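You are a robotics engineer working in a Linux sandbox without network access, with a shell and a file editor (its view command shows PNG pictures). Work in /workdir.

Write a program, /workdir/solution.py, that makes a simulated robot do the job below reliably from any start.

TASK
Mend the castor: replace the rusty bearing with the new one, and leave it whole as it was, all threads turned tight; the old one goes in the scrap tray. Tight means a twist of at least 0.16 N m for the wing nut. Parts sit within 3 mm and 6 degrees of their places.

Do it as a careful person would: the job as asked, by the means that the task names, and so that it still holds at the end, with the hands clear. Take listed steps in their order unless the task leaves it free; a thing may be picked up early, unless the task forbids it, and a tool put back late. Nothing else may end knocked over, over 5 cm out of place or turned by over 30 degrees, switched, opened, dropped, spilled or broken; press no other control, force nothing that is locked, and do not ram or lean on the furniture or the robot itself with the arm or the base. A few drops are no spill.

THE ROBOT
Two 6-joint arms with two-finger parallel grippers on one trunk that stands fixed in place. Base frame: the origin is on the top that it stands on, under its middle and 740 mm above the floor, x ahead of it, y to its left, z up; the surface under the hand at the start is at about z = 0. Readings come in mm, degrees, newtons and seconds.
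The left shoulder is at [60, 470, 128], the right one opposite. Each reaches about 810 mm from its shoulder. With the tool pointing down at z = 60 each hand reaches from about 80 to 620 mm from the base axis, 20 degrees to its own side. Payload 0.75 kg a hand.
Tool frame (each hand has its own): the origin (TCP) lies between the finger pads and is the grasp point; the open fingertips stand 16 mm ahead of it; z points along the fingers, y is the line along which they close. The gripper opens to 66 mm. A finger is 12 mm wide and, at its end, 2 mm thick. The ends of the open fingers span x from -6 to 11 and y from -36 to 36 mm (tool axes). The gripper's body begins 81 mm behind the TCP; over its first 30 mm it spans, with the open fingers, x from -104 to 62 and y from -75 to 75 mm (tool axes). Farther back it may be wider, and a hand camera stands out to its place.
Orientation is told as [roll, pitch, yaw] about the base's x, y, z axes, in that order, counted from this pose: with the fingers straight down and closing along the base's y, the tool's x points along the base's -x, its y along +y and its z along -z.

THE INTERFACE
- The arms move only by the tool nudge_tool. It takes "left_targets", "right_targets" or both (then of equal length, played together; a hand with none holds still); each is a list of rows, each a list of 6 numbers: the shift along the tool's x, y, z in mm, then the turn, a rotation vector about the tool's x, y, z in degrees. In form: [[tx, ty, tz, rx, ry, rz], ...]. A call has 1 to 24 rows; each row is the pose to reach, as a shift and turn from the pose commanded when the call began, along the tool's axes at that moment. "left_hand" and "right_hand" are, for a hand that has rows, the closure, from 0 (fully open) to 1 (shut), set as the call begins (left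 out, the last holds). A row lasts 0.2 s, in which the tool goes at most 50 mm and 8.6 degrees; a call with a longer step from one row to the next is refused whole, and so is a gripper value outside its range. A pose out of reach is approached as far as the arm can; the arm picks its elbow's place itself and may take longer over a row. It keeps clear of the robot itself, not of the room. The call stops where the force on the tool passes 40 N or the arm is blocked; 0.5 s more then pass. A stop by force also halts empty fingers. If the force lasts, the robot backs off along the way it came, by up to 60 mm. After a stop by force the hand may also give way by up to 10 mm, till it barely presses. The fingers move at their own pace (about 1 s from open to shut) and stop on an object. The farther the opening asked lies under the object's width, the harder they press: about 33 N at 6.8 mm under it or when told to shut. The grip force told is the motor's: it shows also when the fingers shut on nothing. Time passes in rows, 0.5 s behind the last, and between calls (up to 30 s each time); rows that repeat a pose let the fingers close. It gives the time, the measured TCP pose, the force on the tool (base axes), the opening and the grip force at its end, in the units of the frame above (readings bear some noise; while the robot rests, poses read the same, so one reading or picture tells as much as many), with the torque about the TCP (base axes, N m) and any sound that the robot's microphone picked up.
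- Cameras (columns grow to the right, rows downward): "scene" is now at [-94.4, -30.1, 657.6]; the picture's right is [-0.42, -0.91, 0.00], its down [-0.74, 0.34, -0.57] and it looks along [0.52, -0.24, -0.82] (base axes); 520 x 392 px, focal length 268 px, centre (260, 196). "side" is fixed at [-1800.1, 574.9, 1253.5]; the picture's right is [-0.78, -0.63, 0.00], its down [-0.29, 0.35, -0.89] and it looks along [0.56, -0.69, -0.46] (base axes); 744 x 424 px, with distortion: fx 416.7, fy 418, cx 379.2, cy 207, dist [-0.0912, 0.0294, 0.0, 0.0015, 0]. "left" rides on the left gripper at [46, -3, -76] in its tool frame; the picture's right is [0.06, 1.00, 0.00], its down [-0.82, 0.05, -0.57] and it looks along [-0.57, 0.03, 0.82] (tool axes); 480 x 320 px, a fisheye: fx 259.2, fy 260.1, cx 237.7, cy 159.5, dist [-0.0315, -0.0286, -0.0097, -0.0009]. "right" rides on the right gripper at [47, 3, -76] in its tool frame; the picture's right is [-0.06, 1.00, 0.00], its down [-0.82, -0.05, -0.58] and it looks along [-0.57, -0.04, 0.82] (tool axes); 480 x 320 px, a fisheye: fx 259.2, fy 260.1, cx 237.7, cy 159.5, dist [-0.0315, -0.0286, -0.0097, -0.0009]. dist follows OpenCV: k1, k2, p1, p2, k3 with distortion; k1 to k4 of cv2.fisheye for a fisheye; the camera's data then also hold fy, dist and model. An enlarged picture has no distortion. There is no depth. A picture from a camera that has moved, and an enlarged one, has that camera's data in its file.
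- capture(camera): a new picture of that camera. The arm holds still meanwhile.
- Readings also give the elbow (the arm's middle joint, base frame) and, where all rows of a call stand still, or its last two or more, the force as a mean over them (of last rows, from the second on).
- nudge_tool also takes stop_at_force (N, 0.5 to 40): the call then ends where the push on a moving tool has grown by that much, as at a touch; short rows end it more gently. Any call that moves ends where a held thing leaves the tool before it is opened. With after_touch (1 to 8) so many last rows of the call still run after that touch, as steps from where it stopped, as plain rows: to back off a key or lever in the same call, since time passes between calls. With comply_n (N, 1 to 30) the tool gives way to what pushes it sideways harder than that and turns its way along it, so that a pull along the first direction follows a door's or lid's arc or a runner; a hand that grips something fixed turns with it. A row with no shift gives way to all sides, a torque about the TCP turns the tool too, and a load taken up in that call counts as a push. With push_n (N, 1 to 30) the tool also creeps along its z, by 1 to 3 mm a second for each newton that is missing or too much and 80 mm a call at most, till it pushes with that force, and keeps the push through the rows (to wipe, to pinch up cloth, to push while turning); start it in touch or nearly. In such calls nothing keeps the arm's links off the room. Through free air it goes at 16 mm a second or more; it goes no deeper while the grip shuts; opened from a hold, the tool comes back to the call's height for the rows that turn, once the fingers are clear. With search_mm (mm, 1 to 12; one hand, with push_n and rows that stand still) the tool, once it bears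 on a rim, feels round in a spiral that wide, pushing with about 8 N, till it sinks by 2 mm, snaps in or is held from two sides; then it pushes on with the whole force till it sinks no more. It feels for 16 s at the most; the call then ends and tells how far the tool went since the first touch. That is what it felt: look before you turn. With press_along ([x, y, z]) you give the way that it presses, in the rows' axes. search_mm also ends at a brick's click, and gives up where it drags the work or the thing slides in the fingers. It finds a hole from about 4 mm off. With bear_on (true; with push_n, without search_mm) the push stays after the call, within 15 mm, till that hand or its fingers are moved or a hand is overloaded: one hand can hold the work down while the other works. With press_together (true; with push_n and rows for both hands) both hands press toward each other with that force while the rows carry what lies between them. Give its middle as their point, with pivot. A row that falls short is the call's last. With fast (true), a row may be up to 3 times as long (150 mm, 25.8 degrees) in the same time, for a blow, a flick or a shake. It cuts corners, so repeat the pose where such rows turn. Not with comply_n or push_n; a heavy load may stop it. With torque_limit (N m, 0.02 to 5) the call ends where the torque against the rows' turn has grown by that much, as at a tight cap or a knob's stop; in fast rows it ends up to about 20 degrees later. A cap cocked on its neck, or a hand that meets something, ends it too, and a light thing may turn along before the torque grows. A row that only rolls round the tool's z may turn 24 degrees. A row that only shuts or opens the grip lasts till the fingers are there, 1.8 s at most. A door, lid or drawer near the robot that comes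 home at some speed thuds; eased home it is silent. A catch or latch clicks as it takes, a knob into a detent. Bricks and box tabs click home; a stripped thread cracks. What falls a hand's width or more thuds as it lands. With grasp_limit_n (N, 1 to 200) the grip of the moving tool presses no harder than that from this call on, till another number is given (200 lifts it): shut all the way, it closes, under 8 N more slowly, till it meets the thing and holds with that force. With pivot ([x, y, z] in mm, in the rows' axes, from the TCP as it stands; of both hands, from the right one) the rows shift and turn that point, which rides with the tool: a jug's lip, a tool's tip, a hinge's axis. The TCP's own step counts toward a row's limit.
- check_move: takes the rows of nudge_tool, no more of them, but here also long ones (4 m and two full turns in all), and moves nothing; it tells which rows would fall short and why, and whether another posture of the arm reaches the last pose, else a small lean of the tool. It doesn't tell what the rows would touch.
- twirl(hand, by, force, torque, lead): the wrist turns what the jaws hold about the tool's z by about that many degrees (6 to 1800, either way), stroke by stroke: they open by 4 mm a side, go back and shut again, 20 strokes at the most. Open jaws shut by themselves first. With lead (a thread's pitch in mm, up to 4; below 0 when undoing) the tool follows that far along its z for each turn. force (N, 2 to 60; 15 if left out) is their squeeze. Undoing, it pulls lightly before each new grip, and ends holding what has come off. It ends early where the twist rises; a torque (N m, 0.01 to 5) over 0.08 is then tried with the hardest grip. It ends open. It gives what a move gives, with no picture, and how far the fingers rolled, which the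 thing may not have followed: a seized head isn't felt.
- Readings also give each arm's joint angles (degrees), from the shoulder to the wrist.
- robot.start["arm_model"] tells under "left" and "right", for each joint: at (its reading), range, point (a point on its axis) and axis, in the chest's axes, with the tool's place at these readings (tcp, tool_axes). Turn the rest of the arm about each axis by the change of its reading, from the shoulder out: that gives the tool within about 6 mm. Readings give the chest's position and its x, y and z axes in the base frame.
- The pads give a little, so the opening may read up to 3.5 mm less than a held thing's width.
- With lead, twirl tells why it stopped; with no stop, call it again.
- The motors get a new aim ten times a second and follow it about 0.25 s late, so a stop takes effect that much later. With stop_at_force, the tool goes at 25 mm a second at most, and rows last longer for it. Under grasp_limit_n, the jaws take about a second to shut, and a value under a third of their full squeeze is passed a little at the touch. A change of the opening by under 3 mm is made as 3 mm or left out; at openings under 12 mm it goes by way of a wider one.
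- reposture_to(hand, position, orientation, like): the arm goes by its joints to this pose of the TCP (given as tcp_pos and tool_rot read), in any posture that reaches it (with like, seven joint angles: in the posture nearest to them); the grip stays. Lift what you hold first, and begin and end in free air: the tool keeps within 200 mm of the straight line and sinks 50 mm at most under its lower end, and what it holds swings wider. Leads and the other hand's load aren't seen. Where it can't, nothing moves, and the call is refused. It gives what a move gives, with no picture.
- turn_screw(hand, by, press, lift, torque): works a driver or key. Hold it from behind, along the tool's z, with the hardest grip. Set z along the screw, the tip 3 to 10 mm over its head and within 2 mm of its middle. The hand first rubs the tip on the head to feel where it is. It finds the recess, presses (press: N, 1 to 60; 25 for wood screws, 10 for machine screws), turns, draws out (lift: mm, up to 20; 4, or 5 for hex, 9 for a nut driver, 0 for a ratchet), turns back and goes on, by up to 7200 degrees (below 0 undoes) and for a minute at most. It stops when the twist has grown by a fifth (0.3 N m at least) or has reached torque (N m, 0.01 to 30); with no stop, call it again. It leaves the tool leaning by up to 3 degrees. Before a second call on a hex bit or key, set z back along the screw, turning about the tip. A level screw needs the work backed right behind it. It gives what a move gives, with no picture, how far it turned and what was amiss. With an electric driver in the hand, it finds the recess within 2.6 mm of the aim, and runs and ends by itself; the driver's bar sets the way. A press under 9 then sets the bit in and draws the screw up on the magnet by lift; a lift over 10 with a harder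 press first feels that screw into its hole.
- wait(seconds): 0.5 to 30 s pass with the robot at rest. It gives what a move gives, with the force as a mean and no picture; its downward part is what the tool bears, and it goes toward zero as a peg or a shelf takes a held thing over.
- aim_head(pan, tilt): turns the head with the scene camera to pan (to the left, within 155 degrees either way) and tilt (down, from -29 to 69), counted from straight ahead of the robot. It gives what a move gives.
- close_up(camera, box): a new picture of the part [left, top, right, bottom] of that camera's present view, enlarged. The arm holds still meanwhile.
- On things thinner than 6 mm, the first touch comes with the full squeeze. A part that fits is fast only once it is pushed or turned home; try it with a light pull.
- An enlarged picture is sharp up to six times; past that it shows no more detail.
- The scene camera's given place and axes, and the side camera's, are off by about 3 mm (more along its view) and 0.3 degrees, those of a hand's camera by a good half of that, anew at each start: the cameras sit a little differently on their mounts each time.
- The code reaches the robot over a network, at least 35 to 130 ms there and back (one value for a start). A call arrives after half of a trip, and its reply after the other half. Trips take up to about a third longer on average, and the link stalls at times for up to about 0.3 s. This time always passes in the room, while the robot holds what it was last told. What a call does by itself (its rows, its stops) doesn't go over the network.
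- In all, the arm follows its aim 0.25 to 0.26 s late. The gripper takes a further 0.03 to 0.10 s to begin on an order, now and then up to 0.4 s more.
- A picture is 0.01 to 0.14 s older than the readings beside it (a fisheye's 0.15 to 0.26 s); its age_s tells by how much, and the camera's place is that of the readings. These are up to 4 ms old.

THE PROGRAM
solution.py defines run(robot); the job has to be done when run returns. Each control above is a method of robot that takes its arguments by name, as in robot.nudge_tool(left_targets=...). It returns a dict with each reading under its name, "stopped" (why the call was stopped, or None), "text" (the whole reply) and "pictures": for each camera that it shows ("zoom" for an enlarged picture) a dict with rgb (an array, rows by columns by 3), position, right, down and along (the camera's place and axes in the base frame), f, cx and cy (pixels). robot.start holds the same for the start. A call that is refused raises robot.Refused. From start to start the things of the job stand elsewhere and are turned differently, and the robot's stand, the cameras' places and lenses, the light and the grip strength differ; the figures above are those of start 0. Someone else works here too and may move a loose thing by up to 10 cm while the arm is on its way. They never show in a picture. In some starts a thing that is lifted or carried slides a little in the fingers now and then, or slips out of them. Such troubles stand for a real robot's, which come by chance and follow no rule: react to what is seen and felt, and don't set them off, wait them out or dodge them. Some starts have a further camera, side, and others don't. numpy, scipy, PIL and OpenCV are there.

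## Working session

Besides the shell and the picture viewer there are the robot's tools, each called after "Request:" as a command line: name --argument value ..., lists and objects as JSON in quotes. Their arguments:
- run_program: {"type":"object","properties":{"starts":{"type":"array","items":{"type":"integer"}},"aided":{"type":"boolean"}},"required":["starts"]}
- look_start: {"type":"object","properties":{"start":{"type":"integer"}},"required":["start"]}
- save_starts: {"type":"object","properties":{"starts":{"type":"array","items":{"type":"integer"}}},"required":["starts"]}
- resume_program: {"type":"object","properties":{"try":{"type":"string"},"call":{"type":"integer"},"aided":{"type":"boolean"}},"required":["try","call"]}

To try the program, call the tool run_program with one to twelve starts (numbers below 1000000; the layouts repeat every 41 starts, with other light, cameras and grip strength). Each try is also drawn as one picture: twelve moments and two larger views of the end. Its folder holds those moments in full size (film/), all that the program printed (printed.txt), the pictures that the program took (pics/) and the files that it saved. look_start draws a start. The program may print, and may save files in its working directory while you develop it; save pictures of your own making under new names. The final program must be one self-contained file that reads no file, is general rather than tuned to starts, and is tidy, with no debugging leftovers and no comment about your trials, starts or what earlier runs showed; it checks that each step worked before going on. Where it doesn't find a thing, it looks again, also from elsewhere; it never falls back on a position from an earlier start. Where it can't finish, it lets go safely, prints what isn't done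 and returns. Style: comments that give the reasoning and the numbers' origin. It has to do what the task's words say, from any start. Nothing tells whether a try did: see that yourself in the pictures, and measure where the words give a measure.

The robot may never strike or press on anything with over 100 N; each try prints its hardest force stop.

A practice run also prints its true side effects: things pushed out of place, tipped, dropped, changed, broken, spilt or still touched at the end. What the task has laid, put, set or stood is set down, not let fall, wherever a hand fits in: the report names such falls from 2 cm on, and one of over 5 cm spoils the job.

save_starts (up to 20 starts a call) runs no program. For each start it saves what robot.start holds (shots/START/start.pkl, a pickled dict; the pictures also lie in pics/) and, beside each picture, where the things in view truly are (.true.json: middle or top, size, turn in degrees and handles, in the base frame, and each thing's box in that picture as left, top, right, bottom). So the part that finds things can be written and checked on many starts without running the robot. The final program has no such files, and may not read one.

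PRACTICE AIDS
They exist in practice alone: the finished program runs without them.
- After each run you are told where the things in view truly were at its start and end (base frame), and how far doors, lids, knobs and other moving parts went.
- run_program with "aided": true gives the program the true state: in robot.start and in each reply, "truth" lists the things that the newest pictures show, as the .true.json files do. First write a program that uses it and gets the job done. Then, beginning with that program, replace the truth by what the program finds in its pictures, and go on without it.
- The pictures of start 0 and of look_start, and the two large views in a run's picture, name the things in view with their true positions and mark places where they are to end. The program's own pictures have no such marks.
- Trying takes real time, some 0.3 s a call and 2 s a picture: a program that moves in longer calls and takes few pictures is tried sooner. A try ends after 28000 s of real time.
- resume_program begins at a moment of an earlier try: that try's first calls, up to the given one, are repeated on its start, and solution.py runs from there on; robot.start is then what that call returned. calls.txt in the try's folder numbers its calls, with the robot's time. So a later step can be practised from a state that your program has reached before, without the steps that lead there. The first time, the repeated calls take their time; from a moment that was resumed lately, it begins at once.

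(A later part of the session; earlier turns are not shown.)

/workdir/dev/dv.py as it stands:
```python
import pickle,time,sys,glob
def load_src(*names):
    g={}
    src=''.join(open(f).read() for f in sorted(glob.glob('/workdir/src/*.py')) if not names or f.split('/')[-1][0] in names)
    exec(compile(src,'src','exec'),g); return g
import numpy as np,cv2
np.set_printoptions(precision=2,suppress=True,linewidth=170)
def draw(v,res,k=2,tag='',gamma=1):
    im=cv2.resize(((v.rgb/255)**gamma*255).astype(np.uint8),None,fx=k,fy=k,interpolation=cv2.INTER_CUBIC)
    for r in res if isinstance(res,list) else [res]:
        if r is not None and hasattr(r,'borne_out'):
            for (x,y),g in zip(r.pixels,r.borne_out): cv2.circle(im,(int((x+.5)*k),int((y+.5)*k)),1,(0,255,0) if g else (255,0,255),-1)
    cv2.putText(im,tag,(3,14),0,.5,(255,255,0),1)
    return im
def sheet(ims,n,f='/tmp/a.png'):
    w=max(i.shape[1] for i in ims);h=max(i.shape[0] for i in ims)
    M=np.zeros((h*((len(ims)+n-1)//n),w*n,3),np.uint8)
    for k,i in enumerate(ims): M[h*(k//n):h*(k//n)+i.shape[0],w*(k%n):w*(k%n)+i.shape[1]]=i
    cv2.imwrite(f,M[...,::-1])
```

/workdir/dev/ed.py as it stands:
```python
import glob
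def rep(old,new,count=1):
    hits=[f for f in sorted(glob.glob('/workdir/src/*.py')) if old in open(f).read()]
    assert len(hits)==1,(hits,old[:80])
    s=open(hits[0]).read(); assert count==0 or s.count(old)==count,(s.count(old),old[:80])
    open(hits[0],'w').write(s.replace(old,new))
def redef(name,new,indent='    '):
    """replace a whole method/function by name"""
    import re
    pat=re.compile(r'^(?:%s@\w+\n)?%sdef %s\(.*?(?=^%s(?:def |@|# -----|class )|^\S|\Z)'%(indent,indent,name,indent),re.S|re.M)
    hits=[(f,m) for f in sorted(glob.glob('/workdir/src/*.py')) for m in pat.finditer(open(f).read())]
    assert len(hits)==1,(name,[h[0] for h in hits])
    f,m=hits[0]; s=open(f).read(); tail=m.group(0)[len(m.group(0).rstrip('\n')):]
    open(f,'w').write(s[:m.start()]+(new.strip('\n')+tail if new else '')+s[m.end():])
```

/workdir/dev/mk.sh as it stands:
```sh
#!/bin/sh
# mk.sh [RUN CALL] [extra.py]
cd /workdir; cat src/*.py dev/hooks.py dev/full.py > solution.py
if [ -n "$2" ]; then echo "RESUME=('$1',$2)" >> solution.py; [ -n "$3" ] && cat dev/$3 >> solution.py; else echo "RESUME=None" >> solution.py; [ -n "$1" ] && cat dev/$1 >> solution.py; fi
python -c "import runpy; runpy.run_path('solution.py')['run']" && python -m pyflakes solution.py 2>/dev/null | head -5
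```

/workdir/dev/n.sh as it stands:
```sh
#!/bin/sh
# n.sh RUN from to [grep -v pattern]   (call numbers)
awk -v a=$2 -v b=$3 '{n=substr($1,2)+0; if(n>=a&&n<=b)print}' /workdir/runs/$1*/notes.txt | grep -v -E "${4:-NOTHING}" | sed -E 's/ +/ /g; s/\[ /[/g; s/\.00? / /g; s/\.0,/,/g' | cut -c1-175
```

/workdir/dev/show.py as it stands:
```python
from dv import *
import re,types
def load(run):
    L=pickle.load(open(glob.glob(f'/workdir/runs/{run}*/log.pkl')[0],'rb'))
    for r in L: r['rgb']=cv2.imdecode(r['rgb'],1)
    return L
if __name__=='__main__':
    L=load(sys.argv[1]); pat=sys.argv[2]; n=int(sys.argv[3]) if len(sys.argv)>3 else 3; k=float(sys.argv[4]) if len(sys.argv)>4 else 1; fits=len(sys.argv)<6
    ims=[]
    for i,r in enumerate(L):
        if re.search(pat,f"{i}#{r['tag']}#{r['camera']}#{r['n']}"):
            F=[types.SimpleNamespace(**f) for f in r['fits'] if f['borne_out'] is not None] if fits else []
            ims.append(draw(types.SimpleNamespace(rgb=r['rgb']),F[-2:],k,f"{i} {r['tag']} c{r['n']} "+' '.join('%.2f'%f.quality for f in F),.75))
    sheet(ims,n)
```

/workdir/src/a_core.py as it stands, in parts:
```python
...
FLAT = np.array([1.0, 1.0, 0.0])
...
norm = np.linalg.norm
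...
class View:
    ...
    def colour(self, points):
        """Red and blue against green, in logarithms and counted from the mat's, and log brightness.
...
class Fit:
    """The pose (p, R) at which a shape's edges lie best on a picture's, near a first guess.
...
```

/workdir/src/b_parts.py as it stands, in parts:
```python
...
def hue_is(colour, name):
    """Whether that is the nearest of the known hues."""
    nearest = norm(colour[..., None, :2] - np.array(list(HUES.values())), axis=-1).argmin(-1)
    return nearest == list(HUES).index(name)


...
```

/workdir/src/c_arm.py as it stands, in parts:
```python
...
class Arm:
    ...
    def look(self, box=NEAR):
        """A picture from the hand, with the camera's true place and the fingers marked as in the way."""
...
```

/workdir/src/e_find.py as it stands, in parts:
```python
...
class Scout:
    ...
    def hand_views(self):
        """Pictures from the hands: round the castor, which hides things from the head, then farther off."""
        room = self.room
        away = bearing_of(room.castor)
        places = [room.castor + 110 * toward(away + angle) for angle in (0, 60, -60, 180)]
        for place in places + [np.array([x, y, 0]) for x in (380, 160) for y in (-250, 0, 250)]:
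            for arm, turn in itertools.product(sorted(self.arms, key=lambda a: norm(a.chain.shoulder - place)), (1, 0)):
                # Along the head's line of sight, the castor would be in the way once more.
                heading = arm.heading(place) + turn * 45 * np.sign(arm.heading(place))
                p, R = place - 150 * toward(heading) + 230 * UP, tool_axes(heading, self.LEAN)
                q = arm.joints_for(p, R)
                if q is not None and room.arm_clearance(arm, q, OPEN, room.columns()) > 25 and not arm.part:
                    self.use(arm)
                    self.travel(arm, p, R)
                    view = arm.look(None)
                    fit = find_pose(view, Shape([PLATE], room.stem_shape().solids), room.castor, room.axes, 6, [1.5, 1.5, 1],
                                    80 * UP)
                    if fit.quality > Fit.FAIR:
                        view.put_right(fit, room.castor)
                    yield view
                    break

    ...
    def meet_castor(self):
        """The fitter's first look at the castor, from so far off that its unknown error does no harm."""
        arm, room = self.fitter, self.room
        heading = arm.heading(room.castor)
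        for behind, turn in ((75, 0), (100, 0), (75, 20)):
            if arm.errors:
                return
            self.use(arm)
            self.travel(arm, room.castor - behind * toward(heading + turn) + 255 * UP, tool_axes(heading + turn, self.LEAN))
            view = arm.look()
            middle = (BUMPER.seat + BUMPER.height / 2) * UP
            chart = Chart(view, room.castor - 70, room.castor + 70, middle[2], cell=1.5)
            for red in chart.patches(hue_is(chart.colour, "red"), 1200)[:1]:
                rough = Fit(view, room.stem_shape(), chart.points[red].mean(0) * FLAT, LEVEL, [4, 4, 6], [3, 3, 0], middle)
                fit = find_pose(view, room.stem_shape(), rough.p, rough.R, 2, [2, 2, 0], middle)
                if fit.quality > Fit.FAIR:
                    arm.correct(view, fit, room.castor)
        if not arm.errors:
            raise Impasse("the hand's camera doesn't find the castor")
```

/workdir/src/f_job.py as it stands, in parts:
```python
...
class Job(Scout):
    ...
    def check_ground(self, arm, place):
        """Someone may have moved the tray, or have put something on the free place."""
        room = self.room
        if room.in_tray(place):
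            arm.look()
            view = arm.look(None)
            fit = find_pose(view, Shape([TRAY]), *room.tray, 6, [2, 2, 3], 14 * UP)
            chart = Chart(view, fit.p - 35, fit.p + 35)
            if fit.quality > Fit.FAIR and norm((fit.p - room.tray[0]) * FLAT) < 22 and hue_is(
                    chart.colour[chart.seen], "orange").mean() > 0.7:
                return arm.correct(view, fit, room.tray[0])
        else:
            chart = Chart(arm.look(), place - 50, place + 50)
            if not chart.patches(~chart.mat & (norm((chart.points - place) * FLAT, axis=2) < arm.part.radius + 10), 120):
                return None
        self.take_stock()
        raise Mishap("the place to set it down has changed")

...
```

```bash
cd /workdir; dev/n.sh 043 273 362 'colour|trim|identify' | cut -c1-165; cd dev; python show.py 043 'check_ground|spot_lying|pick_up' 4 0.8
```

```text
[273] == STEP rusty bearing stem -> in the scrap tray t 413 cpu 0
[274] l swing<travel 12 tip [292.6 142.7 254.7] F [0. -0. -5.] Tz 0.03 gap 65.90 j7 1 
[275] l swing<travel 10 tip [348.8 70.5 248.2] F [-8. 10. -7.] Tz -0.02 gap 65.90 j7 0 
[276] fit 0 sight<gauge Turned q 0.91 moved [-0.3 0.2 0.3 0.3 0.1 0. ] p [349.5 72.4 0.3] tilt 0.3
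[276] shift l [-0.8 3.5 1.8] [-1.7 2.2 0. ]
[276] fit 0 gauge<grip_on_stem rusty bearing q 0.92 moved [0.2 -0.1 -0.6 0. 0. -0. ] p [350.3 71.2 127.4] tilt 0 TRUE [350, 70, 133.0] 128 -90 0
[276] fit 0 sight<gauge Turned q 0.91 moved [-0. 0. -0.1 0. 0. 0. ] p [349.9 71.5 -0.1] tilt 0.1
[276] shift l [-0.9 3.6 1.9] [-1.8 2.1 0. ]
[277] l line<move_on_stem 5 tip [351.2 69.2 218.6] F [2. -2. 4.] Tz -0.12 gap 65.90 j7 20 
[278] l line<move_on_stem 5 tip [349.5 69.5 182.4] F [2. 0. 4.] Tz -0.13 gap 65.90 j7 40 
[279] l line<move_on_stem 5 tip [348.5 70.8 145.4] F [-0. 1. 2.] Tz -0.15 gap 65.90 j7 60 
[280] l line<reach 5 tip [357.8 71.6 139.9] F [7. -13. 1.] Tz -0.03 gap 65.90 j7 72 
[282] fit 1 sight<grip_on_stem Turned q 0.62 moved [1.3 -0.8 1. -0.2 -0.3 0. ] p [352.1 69.9 1. ] tilt 0.3
[282] fit 1 sight<grip_on_stem Turned q 0.79 moved [-0.1 -0.9 3.2 -0.1 -0.2 0. ] p [350.6 70.2 3.2] tilt 0.2
[282] fit 1 sight<grip_on_stem Turned q 0.79 moved [-0. -0. 0.1 0. 0. 0. ] p [350.5 70.2 3.3] tilt 0.2
[282] shift l [-0.8 4.5 -1.4] [-1.7 2.3 0. ]
[286] l line<reach 5 tip [358. 70.1 120.7] F [1. -2. 5.] Tz 0.02 gap 65.90 j7 74 
[290] l take<grip_on_stem 1 tip [356.4 71. 116. ] F [-2. 2. 0.] Tz -0.01 gap 48.30 j7 75 
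[291] l line<draw_off 4 tip [355.6 71. 116.9] F [2. 1. -23.] Tz 0.02 gap 48.60 j7 74 
[292] l press<force_along 14 tip [355.4 71.2 117.1] F [3. -2. -19.] Tz -0.10 gap 48.60 j7 74 14
[293] l press<force_along 14 tip [355.1 71.2 118.9] F [3. 1. -28.] Tz 0.02 gap 48.90 j7 73 20
[294] l press<force_along 14 tip [354.9 72.2 137. ] F [6. -4. -29.] Tz -0.01 gap 48.90 j7 70 26
[295] l press<force_along 14 tip [355.1 72.8 155.5] F [6. -8. -31.] Tz 0.01 gap 48.90 j7 68 26
[296] l press<force_along 14 tip [354.8 72.8 177.8] F [7. -9. -30.] Tz 0.07 gap 48.90 j7 66 26
[297] l press<force_along 7 tip [354.8 72.8 190.9] F [8. -10. -30.] Tz 0.09 gap 48.90 j7 65 26
[298] l press<force_along 6 tip [354.7 79.3 253.9] F [-1. 4. -5.] Tz 0.07 gap 48.90 j7 63 26
[299] l line<reach 5 tip [355.6 76.8 222.9] F [7. -12. 4.] Tz -0.07 gap 48.90 j7 65 
[299] == STEP rusty bearing held -> in the scrap tray t 462 cpu 1
[300] l swing<travel 8 tip [262.2 76.2 238.8] F [5. -12. 3.] Tz -0.19 gap 48.90 j7 76 
[301] l swing<travel 22 tip [217.1 -48.6 59.6] F [-1. -2. 4.] Tz 0.09 gap 48.90 j7 3 
[302] l swing<travel 3 tip [215.4 -50.8 58.1] F [-2. 4. 1.] Tz 0.08 gap 48.90 j7 2 
[303] fit 2 check_load<check_ground rusty bearing q 0.92 moved [0.3 -1.1 -1.7 1.5 3.6 -0. ] p [213.8 -45.8 68.4] tilt 4 TRUE [218, -47, 73.0] 66 -165 4
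[304] l line<reach 6 tip [217.8 -49.7 10.1] F [2. -1. 3.] Tz -0.06 gap 48.90 j7 11 
[305] l press<set_down 8 tip [218.6 -52. 5.3] F [2. 0. 6.] Tz -0.02 gap 48.90 j7 13 3
[306] l open<set_down 1 tip [224.1 -50. 5.9] F [2. 2. 6.] Tz 0 gap 62.40 j7 12 
[307] l line<set_down 8 tip [215.9 -48.5 57. ] F [-1. -2. -6.] Tz 0.07 gap 62.90 j7 9 
[308] l open<set_down 1 tip [214.5 -49.5 58.1] F [-0. -5. -4.] Tz 0.08 gap 65.90 j7 8 
[309] fit 3 spot_lying<set_down rusty bearing q 0.92 moved [4.2 3.6 1.1 -0.3 -0.2 0. ] p [220.4 -43.1 1.1] tilt 0.4 TRUE [224, -43, 5.0] 0 -155 0
[309] shift l [-2. 2.9 2.6] [-1.1 2.4 0. ]
[309] == STEP rusty bearing lying -> in the scrap tray t 478 cpu 2
[310] l swing<travel 9 tip [189.3 39.7 129.8] F [1. -11. -1.] Tz 0.03 gap 65.90 j7 8 
[311] l swing<travel 20 tip [239.1 380. 305.7] F [-1. 0. -7.] Tz -0.06 gap 65.90 j7 -0 
[312] r swing<travel 4 tip [241.6 -374.4 303. ] F [-4. -0. -7.] Tz -0.09 gap 65.90 j7 -0 
[313] r open<use 1 tip [241.7 -374.4 303.1] F [-4. 1. -6.] Tz -0.12 gap 65.90 j7 -0 
[314] fit 4 calibrate<use Fingers q 1 moved [-3.1 -0.5 1. -0. -0. 0. ] p [238.5 -375. 319.5] tilt 165.6
[315] r swing<travel 22 tip [221.6 -46.2 56.4] F [-3. -8. -0.] Tz 0 gap 65.90 j7 -0 
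[316] fit 5 spot_lying<pick_up rusty bearing q 0.89 moved [2.8 3.6 0.2 0.1 0.3 0. ] p [223.3 -39.5 0.2] tilt 0.3 TRUE [224, -43, 5.0] 0 -155 0
[316] shift r [-3.2 -3.5 -0.2] [-0.1 -0.3 0. ]
[317] r line<reach 6 tip [221.8 -44. 13.9] F [-1. 2. 3.] Tz -0.02 gap 65.90 j7 -1 
[319] fit 6 pick_up<advance rusty bearing q 0.86 moved [-0.6 -0.2 0.3 0.2 0.1 0. ] p [219.9 -43.3 0.3] tilt 0.2 TRUE [224, -43, 5.0] 0 -155 0
[319] shift r [-2.7 -3.2 -0.5] [-0.3 -0.4 0. ]
[322] r line<reach 3 tip [220.7 -43.2 2.8] F [2. 1. 11.] Tz 0.22 gap 65.90 j7 -1 
[323] r take<pick_up 1 tip [219. -42.1 2.6] F [-1. -4. 8.] Tz -0.04 gap 49.70 j7 -1 
[324] r line<pick_up 6 tip [219. -44.1 54. ] F [2. 0. -6.] Tz 0.07 gap 49.70 j7 -1 
[324] == STEP rusty bearing held -> in the scrap tray t 503 cpu 2
[325] STOP stopped in row 7 (right hand): the held thing left the tool; the commanded pose is now the measured one
[325] !! MISHAP the rusty bearing has left the fingers swing<travel<set_down<advance
[325] r swing<travel 15 tip [289.2 -127.9 68.7] F [-2. -2. 0.] Tz 0 gap 0 j7 -28 
[326] r open<withdraw 1 tip [289.5 -128.4 68.6] F [-2. -2. -0.] Tz -0.01 gap 65.90 j7 -28 
[326] == STEP rusty bearing lost -> in the scrap tray t 508 cpu 3
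[327] r swing<travel 17 tip [237.2 -378. 302.2] F [0. 1. -5.] Tz 0.02 gap 65.90 j7 -0 
[330] fit 8 find_tray<take_stock Box q 0.83 moved [-0.9 0.9 0. -0. -0. 0.1] p [331.6 -230.3 0. ] tilt 0 yaw 90
[332] == STEP rusty bearing lying -> in the scrap tray t 513 cpu 3
[333] r swing<travel 20 tip [271.6 -82.1 65.1] F [-3. -9. 1.] Tz -0.01 gap 65.90 j7 -0 
[334] fit 11 spot_lying<pick_up rusty bearing q 0.87 moved [-4.6 0.3 -0. 0.3 -0. 0. ] p [261. -79.3 -0. ] tilt 0.3 TRUE [265, -80, 5.0] 0 -145 0
[334] shift r [1.4 -3.3 -0.1] [-0.5 -0.3 0. ]
[335] r line<reach 7 tip [268.6 -76.1 20.8] F [1. -1. 3.] Tz 0.14 gap 65.90 j7 0 
[337] fit 12 pick_up<advance rusty bearing q 0.87 moved [-0.8 -1.4 -0.1 -0. 0.2 0. ] p [264.7 -81. -0.1] tilt 0.2 TRUE [265, -80, 5.0] 0 -145 0
[337] shift r [2.1 -2. -0. ] [-0.4 -0.5 0. ]
[339] r line<reach 3 tip [266.1 -77.8 3.3] F [-1. 0. 5.] Tz -0.08 gap 65.90 j7 -0 
[342] r take<pick_up 1 tip [265.6 -79.6 3. ] F [0. 3. 6.] Tz -0.08 gap 51 j7 -1 
[343] r line<pick_up 6 tip [265.5 -83.6 57.6] F [1. -0. -6.] Tz 0.08 gap 51 j7 -0 
[343] == STEP rusty bearing held -> in the scrap tray t 530 cpu 4
[344] r swing<travel 13 tip [330.9 -229.4 78.9] F [6. 7. -1.] Tz -0.03 gap 51 j7 -60 
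[345] fit 13 check_load<check_ground rusty bearing q 0.84 moved [0.3 0.5 0. 0.2 0. 0. ] p [331.2 -228.9 75.9] tilt 0.9 TRUE [330, -227, 81.0] 76 -120 2
[346] fit 14 check_load<check_ground rusty bearing q 0.81 moved [0.1 0.3 -0.7 -0.2 -0.8 -0. ] p [331.4 -228.6 75.2] tilt 0.9 TRUE [330, -227, 81.0] 76 -120 2
[346] fit 14 check_ground<set_down Box q 0.77 moved [-0.7 0. -1.1 -0.3 0.4 -4.1] p [330.8 -230.4 -1.1] tilt 0.5 yaw 86
[347] r swing<travel 20 tip [238.3 -380.2 305.1] F [1. -0. -5.] Tz 0.10 gap 51 j7 -0 
[350] fit 16 find_tray<take_stock Box q 0.83 moved [-0.9 0.8 0. -0. -0. 0.1] p [331.6 -230.5 0. ] tilt 0 yaw -90
[350] !! MISHAP the place to set it down has changed check_ground<set_down<advance<persist
[350] == STEP rusty bearing held -> in the scrap tray t 539 cpu 4
[351] r swing<travel 20 tip [333.4 -231.2 82.5] F [1. 0. 3.] Tz -0.04 gap 51 j7 -59 
[352] fit 17 check_load<check_ground rusty bearing q 0.85 moved [-0.1 -0.1 0.9 0.2 0.9 0. ] p [333.6 -230.5 79.6] tilt 0.7 TRUE [332, -228, 85.0] 79 -121 2
[353] fit 18 check_load<check_ground rusty bearing q 0.79 moved [0.1 0.3 -0.7 -0.3 -0.8 -0. ] p [333.8 -230.2 78.9] tilt 0.3 TRUE [332, -228, 85.0] 79 -121 2
[353] fit 18 check_ground<set_down Box q 0.82 moved [-0.8 -2.7 -1.1 -0.8 0.4 -4. ] p [330.7 -233.4 -1.1] tilt 0.9 yaw -94
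[354] r swing<travel 20 tip [236.9 -377.1 304.1] F [0. 1. -5.] Tz 0.07 gap 51 j7 0 
[357] fit 20 find_tray<take_stock Box q 0.85 moved [-0.9 0.8 0. -0. -0. 0.1] p [331.6 -230.5 0. ] tilt 0 yaw 90
[358] !! MISHAP the place to set it down has changed check_ground<set_down<advance<persist
[358] == STEP rusty bearing held -> in the scrap tray t 551 cpu 5
[359] r swing<travel 20 tip [332.5 -230.5 83.2] F [2. 0. 4.] Tz -0.02 gap 51 j7 -58 
[360] fit 22 check_load<check_ground rusty bearing q 0.85 moved [-0.1 -0.5 0.9 0.2 0.7 0. ] p [332.8 -230.1 80.4] tilt 0.4 TRUE [331, -228, 86.0] 80 -121 1
[361] fit 23 check_load<check_ground rusty bearing q 0.78 moved [0.1 0.3 -0.7 -0.2 -0.7 -0. ] p [333. -229.8 79.7] tilt 0.4 TRUE [331, -228, 86.0] 80 -121 1
[361] fit 23 check_ground<set_down Box q 0.75 moved [-0. -2.8 -2.3 1.4 0.8 -3.1] p [331.4 -233. -2.3] tilt 1.6 yaw 87
[362] r swing<travel 19 tip [239.4 -381. 304. ] F [0. -1. -5.] Tz 0.10 gap 51 j7 -1 
```

View /tmp/a.png

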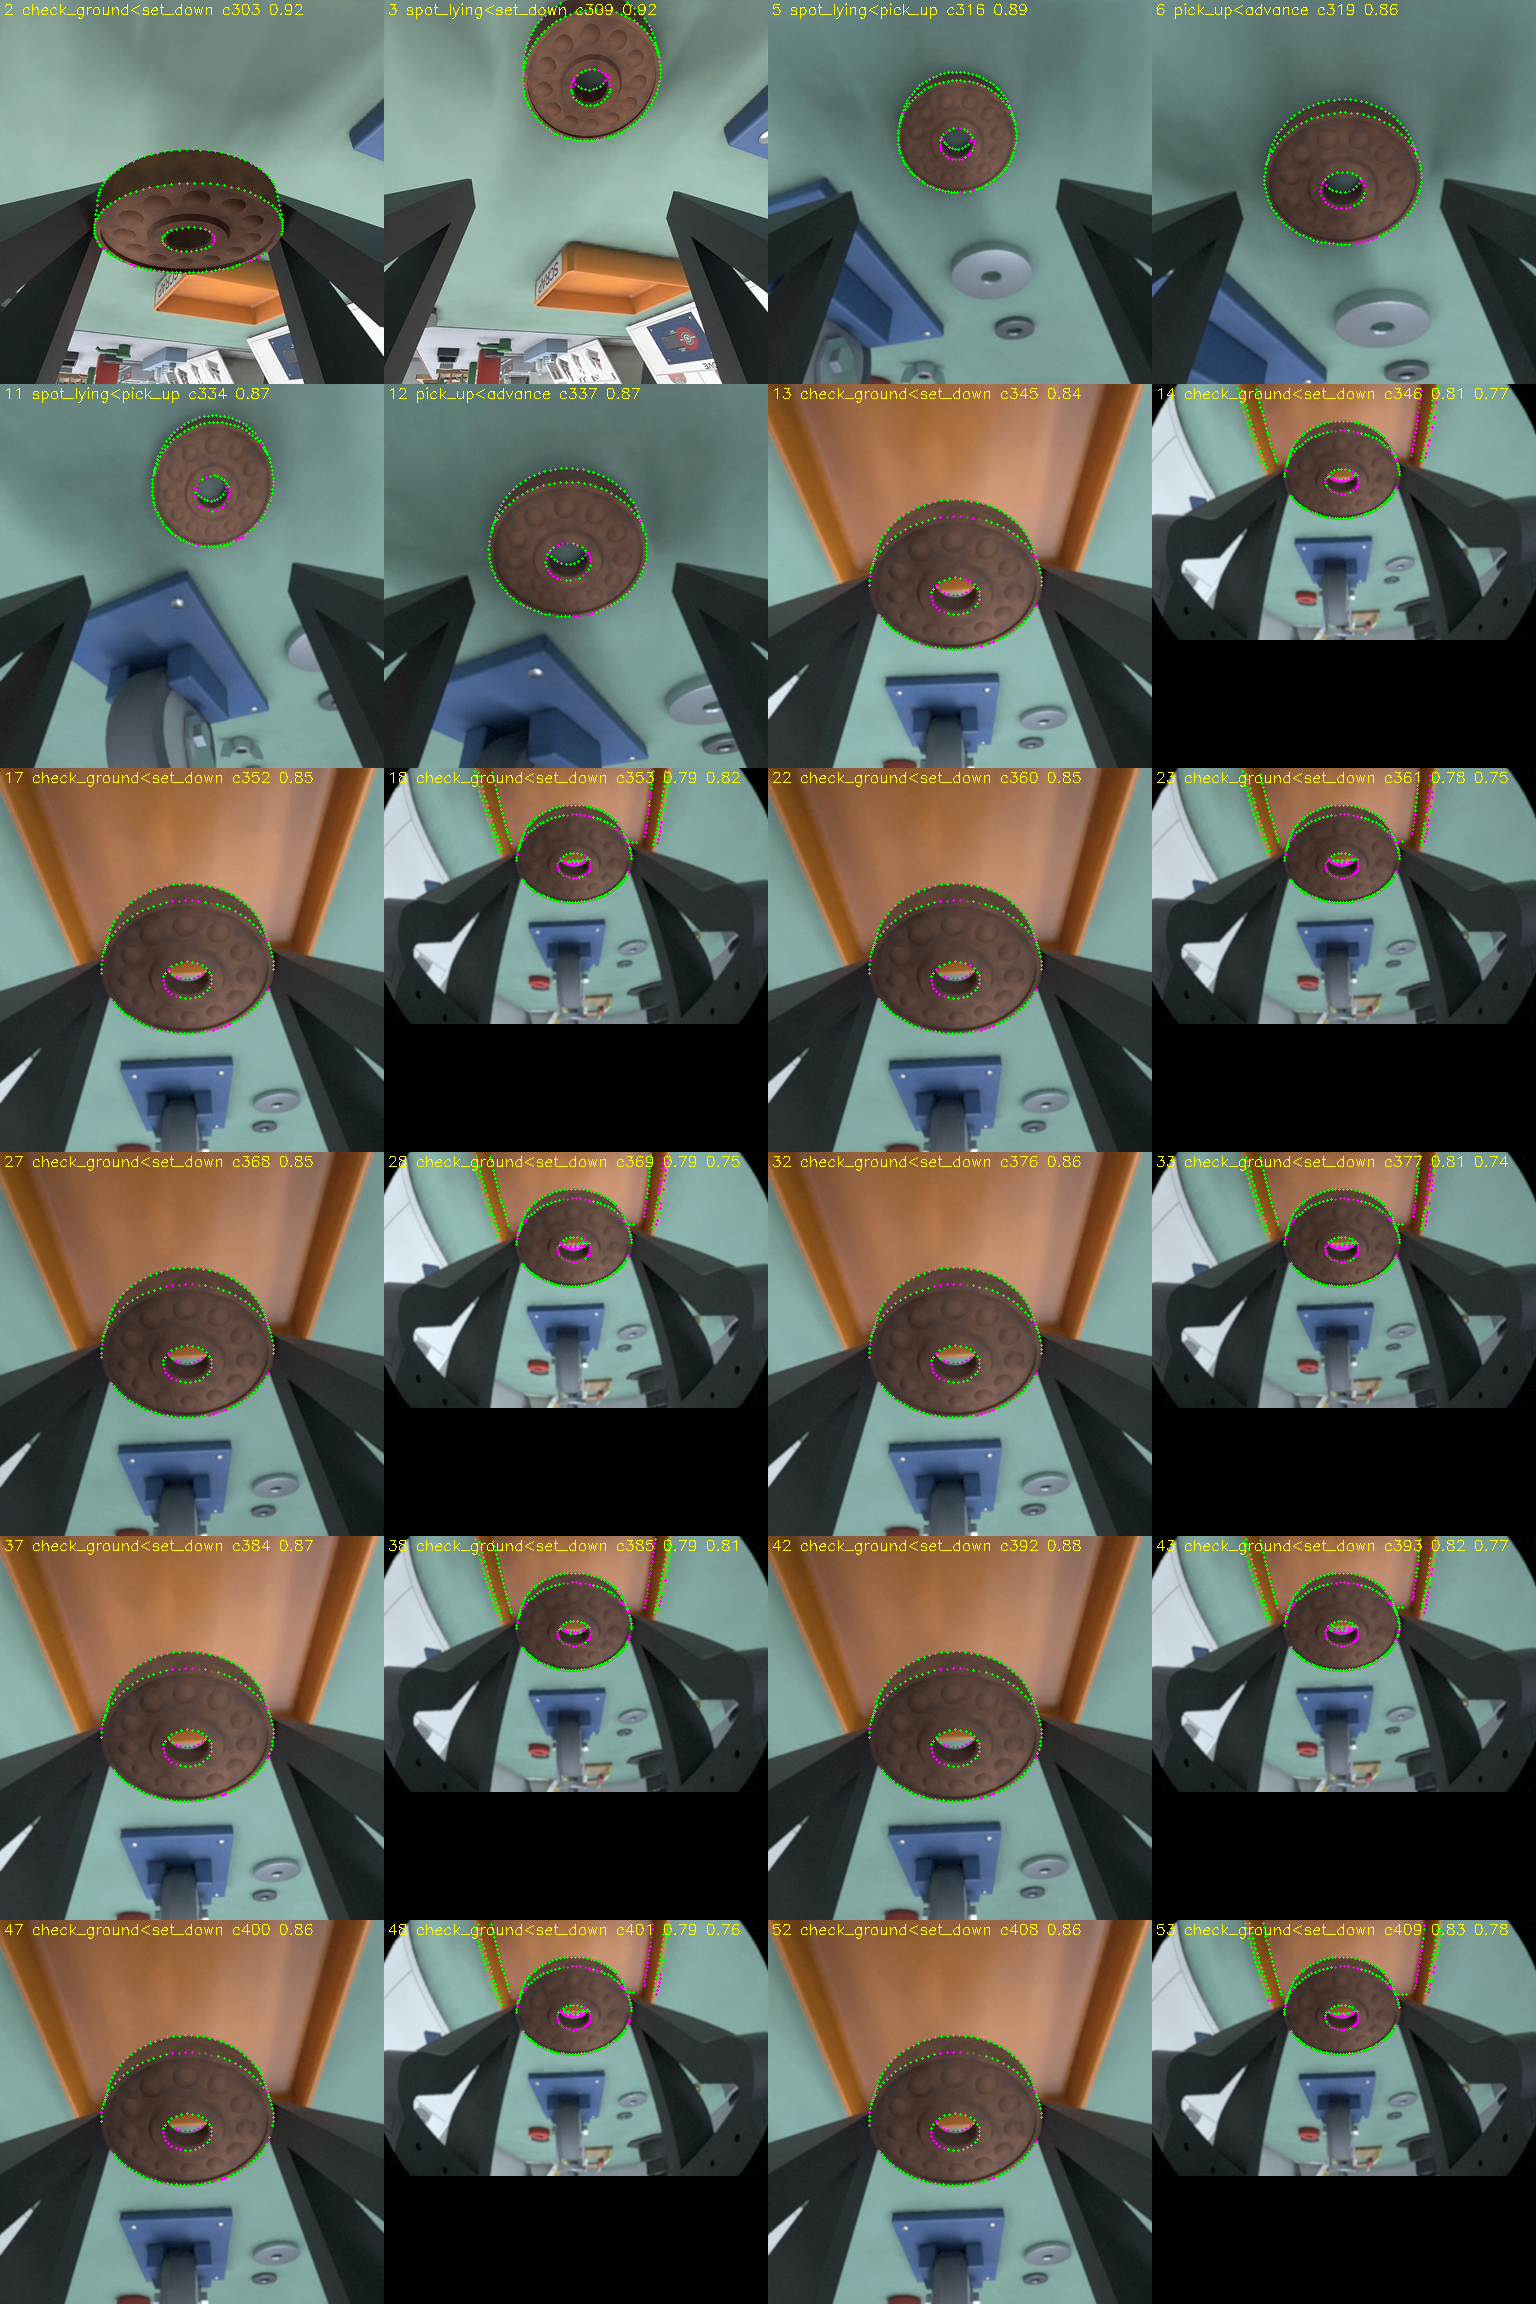

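```bash
cd /workdir/dev; cat > /tmp/e2.py <<'E'
from ed import *
rep('''            if fit.quality > Fit.FAIR and norm((fit.p - room.tray[0]) * FLAT) < 22 and hue_is(
                    chart.colour[chart.seen], "orange").mean() > 0.7:
''','''            # The floor's sheen makes it paler than the walls, but it stays far redder than the mat.
            on_floor = (chart.colour[chart.seen][:, 0] > 0.4).mean() > 0.9
            if fit.quality > Fit.FAIR and norm((fit.p - room.tray[0]) * FLAT) < 22 and on_floor:
''')
rep('''            arm.look()
            view = arm.look(None)''','''            view = arm.look(None)''')
E
PYTHONPATH=. python /tmp/e2.py; ./mk.sh 043 343
```

```text
(no output)
```

Request:
resume_program --try "043_start13" --call 343 --aided true

```text
start 13: the program ran to its end; ended at 1084 s after 347 calls; force stops 0; side effects: castor scrap was pushed out of place; picture: runs/044_start13/film.png
truly, at the start (base frame, mm): new bearing middle [116.0, 50.0, 5.0], turned 70.0 degrees; top race middle [350.0, 70.0, 141.0], turned -90.0 degrees; dust cover middle [350.0, 70.0, 151.0], turned -90.0 degrees; steel sleeve middle [350.0, 70.0, 172.0], turned -90.0 degrees; red bumper middle [350.0, 70.0, 168.0], turned -90.0 degrees; thick washer middle [350.0, 70.0, 190.0], turned -90.0 degrees; wing nut middle [350.0, 70.0, 206.0], turned -90.0 degrees; rusty bearing middle [350.0, 70.0, 133.0], turned -90.0 degrees; castor scrap top [330.0, -230.0, 4.0], turned -90.0 degrees; letter o tile middle [320.0, 515.0, 29.0], turned -90.0 degrees; rupee tile middle [235.0, 515.0, 29.0], turned -90.0 degrees; figure nine tile middle [320.0, 585.0, 29.0], turned -90.0 degrees; letter y tile middle [235.0, 585.0, 29.0], turned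 -90.0 degrees; figure one tile middle [405.0, 585.0, 29.0], turned -90.0 degrees; tile stand middle [320.0, 585.0, 8.0], turned -90.0 degrees; letter i tile middle [320.0, 655.0, 29.0], turned -90.0 degrees
truly, at the end (base frame, mm): new bearing middle [350.0, 69.0, 133.0], turned 141.0 degrees; top race middle [350.0, 70.0, 141.0], turned -97.0 degrees; dust cover middle [351.0, 70.0, 151.0], turned -91.0 degrees; steel sleeve middle [350.0, 69.0, 172.0], turned -74.0 degrees; red bumper middle [350.0, 69.0, 168.0], turned -94.0 degrees; thick washer middle [350.0, 70.0, 190.0], turned -90.0 degrees; wing nut middle [350.0, 70.0, 206.0], turned -37.0 degrees; rusty bearing middle [360.0, -264.0, 9.0], turned -149.0 degrees; castor scrap top [395.0, -272.0, 4.0], turned -90.0 degrees; rupee tile middle [235.0, 515.0, 29.0], turned -90.0 degrees; letter o tile middle [320.0, 515.0, 29.0], turned -90.0 degrees; letter y tile middle [235.0, 585.0, 29.0], turned -90.0 degrees; figure nine tile middle [320.0, 585.0, 29.0], turned -90.0 degrees; scrap tray middle [395.0, -272.0, 14.0], turned -90.0 degrees; tile stand middle [320.0, 585.0, 8.0], turned -90.0 degrees; figure one tile middle [405.0, 585.0, 29.0], turned -90.0 degrees
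Putting the rusty bearing in the scrap tray: the rusty bearing has left the fingers
Putting the new bearing on the castor: the new bearing isn't under the hand
   [684] stopped: stopped in row 4 (left hand): the torque grew by the amount asked; the commanded pose is now the measured one
left [] calls 690 pics 67 real 663 cpu 27
```

```bash
cd /workdir; grep -E "STEP|MISHAP" runs/044*/notes.txt | cut -c1-120;  dev/n.sh 044 343 385 'colour|trim|identify' | cut -c1-165; cd dev; python show.py 044 '^[0-9]#' 5 0.7
```

```text
[343] == STEP rusty bearing held -> in the scrap tray t 530 cpu 0
[344] !! MISHAP the rusty bearing has left the fingers swing<travel<set_down<advance
[345] == STEP rusty bearing lost -> in the scrap tray t 534 cpu 1
[351] == STEP new bearing lying -> on the castor t 540 cpu 1
[356] !! MISHAP the new bearing isn't under the hand pick_up<advance<persist<mend
[357] == STEP new bearing lost -> on the castor t 552 cpu 2
[363] == STEP new bearing lying -> on the castor t 558 cpu 3
[377] == STEP new bearing held -> on the castor t 581 cpu 3
[395] == STEP new bearing stem -> on the castor t 615 cpu 4
[413] == STEP top race lying -> on the castor t 648 cpu 4
[426] == STEP top race held -> on the castor t 667 cpu 5
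[441] == STEP dust cover lying -> on the castor t 691 cpu 6
[453] == STEP dust cover held -> on the castor t 708 cpu 6
[468] == STEP steel sleeve lying -> on the castor t 733 cpu 7
[481] == STEP steel sleeve held -> on the castor t 752 cpu 7
[500] == STEP red bumper lying -> on the castor t 780 cpu 8
[510] == STEP red bumper held -> on the castor t 795 cpu 9
[535] == STEP thick washer lying -> on the castor t 830 cpu 10
[548] == STEP thick washer held -> on the castor t 848 cpu 11
[564] == STEP wing nut lying -> on the castor t 872 cpu 13
[576] == STEP wing nut held -> on the castor t 890 cpu 13
[588] == STEP wing nut stem -> on the castor t 909 cpu 15
[343] == STEP rusty bearing held -> in the scrap tray t 530 cpu 0
[344] !! MISHAP the rusty bearing has left the fingers swing<travel<set_down<advance
[344] r swing<travel 8 tip [333. -231.6 76.5] F [-6. -3. -1.] Tz -0.05 gap 1.90 j7 -59 
[345] r open<withdraw 1 tip [334.2 -230.5 77.2] F [-1. 0. 1.] Tz 0.05 gap 65.90 j7 -59 
[345] == STEP rusty bearing lost -> in the scrap tray t 534 cpu 1
[346] r swing<travel 20 tip [239.5 -379.5 303.8] F [2. -0. -4.] Tz 0.10 gap 65.90 j7 0 
[349] fit 1 find_tray<take_stock Box q 0.84 moved [-2.1 0.1 0. -0. -0. -0.4] p [396.7 -272.4 0. ] tilt 0 yaw -90
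[351] == STEP new bearing lying -> on the castor t 540 cpu 1
[352] l swing<travel 22 tip [115.8 53.4 56.2] F [-0. 1. 3.] Tz 0.08 gap 65.90 j7 -22 
[353] fit 4 spot_lying<pick_up new bearing q 0.95 moved [-1.4 1.1 -0.2 -0.6 -0.2 0. ] p [114.5 51.4 -0.2] tilt 0.7 TRUE [116, 50, 5.0] 0 70 0
[353] shift l [-0.6 1.4 3.9] [-0.8 2.3 0. ]
[354] l line<reach 6 tip [114.8 50.2 12.8] F [-0. -1. 4.] Tz 0.07 gap 65.90 j7 -24 
[356] fit 5 pick_up<advance new bearing q 0.04 moved [0.1 0.2 -0.3 0. -0. -0. ] p [116. 50.5 -0.3] tilt 0 TRUE [116, -1, 5.0] 0 70 0
[356] fit 5 pick_up<advance new bearing q 0.11 moved [6.1 -1.8 5. -0. -0. 0. ] p [122. 48.5 5. ] tilt 0 TRUE [116, -1, 5.0] 0 70 0
[356] fit 5 pick_up<advance new bearing q 0.11 moved [0. -0. 0.1 0.1 0. 0. ] p [122. 48.5 5.1] tilt 0.1 TRUE [116, -1, 5.0] 0 70 0
[356] fit 5 pick_up<advance new bearing q 0.11 moved [5.7 -0.6 6.1 -0.1 0.1 0. ] p [121.6 49.7 6.1] tilt 0.2 TRUE [116, -1, 5.0] 0 70 0
[356] fit 5 pick_up<advance new bearing q 0.11 moved [-0. 0.1 0.1 -0. 0. -0. ] p [121.6 49.8 6.2] tilt 0.2 TRUE [116, -1, 5.0] 0 70 0
[356] !! MISHAP the new bearing isn't under the hand pick_up<advance<persist<mend
[357] l line<withdraw 6 tip [115.9 53.9 58.4] F [0. 1. -7.] Tz -0.06 gap 65.90 j7 -22 
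[357] == STEP new bearing lost -> on the castor t 552 cpu 2
[358] l swing<travel 22 tip [238.9 378.8 303.8] F [-1. -1. -2.] Tz 0 gap 65.90 j7 1 
[361] fit 7 find_tray<take_stock Box q 0.82 moved [-3. 0.2 0. -0. -0. -0.4] p [397. -272.3 0. ] tilt 0 yaw -90
[363] == STEP new bearing lying -> on the castor t 558 cpu 3
[364] l swing<travel 22 tip [177.6 43.6 117.8] F [-4. 7. -1.] Tz 0.07 gap 65.90 j7 -51 
[365] l swing<travel 10 tip [116.7 -4.2 64. ] F [-2. 11. 0.] Tz 0.18 gap 65.90 j7 -63 
[366] fit 10 spot_lying<pick_up new bearing q 0.95 moved [-2.1 1.1 -1.9 0.1 0.2 -0. ] p [113.8 0.3 -1.9] tilt 0.2 TRUE [116, -1, 5.0] 0 70 0
[366] shift l [1.3 0.4 5.9] [-0.8 2.2 0. ]
[367] l line<reach 7 tip [116.8 -5. 18.9] F [1. -2. 4.] Tz 0.02 gap 65.90 j7 -69 
[369] fit 11 pick_up<advance new bearing q 0.96 moved [-1. 0.5 -0. -0.1 0.2 0. ] p [115. -0.3 -0. ] tilt 0.2 TRUE [116, -1, 5.0] 0 70 0
[369] shift l [2.2 -0.1 5.9] [-0.8 2. 0. ]
[373] l line<reach 4 tip [116.4 -2.6 3.4] F [1. 2. 8.] Tz 0.05 gap 65.60 j7 -72 
[376] l take<pick_up 1 tip [114.5 -0.9 3.3] F [2. -1. 8.] Tz -0.08 gap 50.20 j7 -72 
[377] l line<pick_up 6 tip [113.3 3.6 53.6] F [0. 1. -7.] Tz -0.01 gap 50.20 j7 -64 
[377] == STEP new bearing held -> on the castor t 581 cpu 3
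[378] l swing<travel 11 tip [156.1 85.3 201.2] F [-0. -0. -6.] Tz 0.05 gap 50.20 j7 -63 
[379] l swing<travel 20 tip [351.4 70.6 247.5] F [-4. 4. -3.] Tz -0.05 gap 50.20 j7 1 
[380] fit 12 check_load<sight new bearing q 0.88 moved [-1.2 -0.2 -0.2 -0. -0. 0. ] p [350.6 71.8 244.1] tilt 0.2 TRUE [351, 71, 249.0] 244 136 0
[380] fit 12 sight<put_on Turned q 0.87 moved [-0.6 -0.1 -0.2 0.4 0.3 -0. ] p [348.6 72.4 -0.2] tilt 0.5
[380] shift l [-0.9 4.4 2.1] [-2.2 1.8 0. ]
[381] l line<reach 5 tip [354.2 69.2 227.1] F [1. -1. 5.] Tz -0.09 gap 50.20 j7 1 
[385] fit 13 check_load<sight new bearing q 0.88 moved [-0. 0.4 -0. -0. -0.1 0. ] p [349.2 72.2 217. ] tilt 0.5 TRUE [350, 71, 222.0] 217 136 1
[385] fit 13 sight<poise Turned q 0.75 moved [-1.3 1.4 -0.4 0.1 0.2 -0. ] p [348.1 73. -0.4] tilt 0.3
[385] shift l [0.1 3.2 2.4] [-2.3 1.6 -0. ]
```

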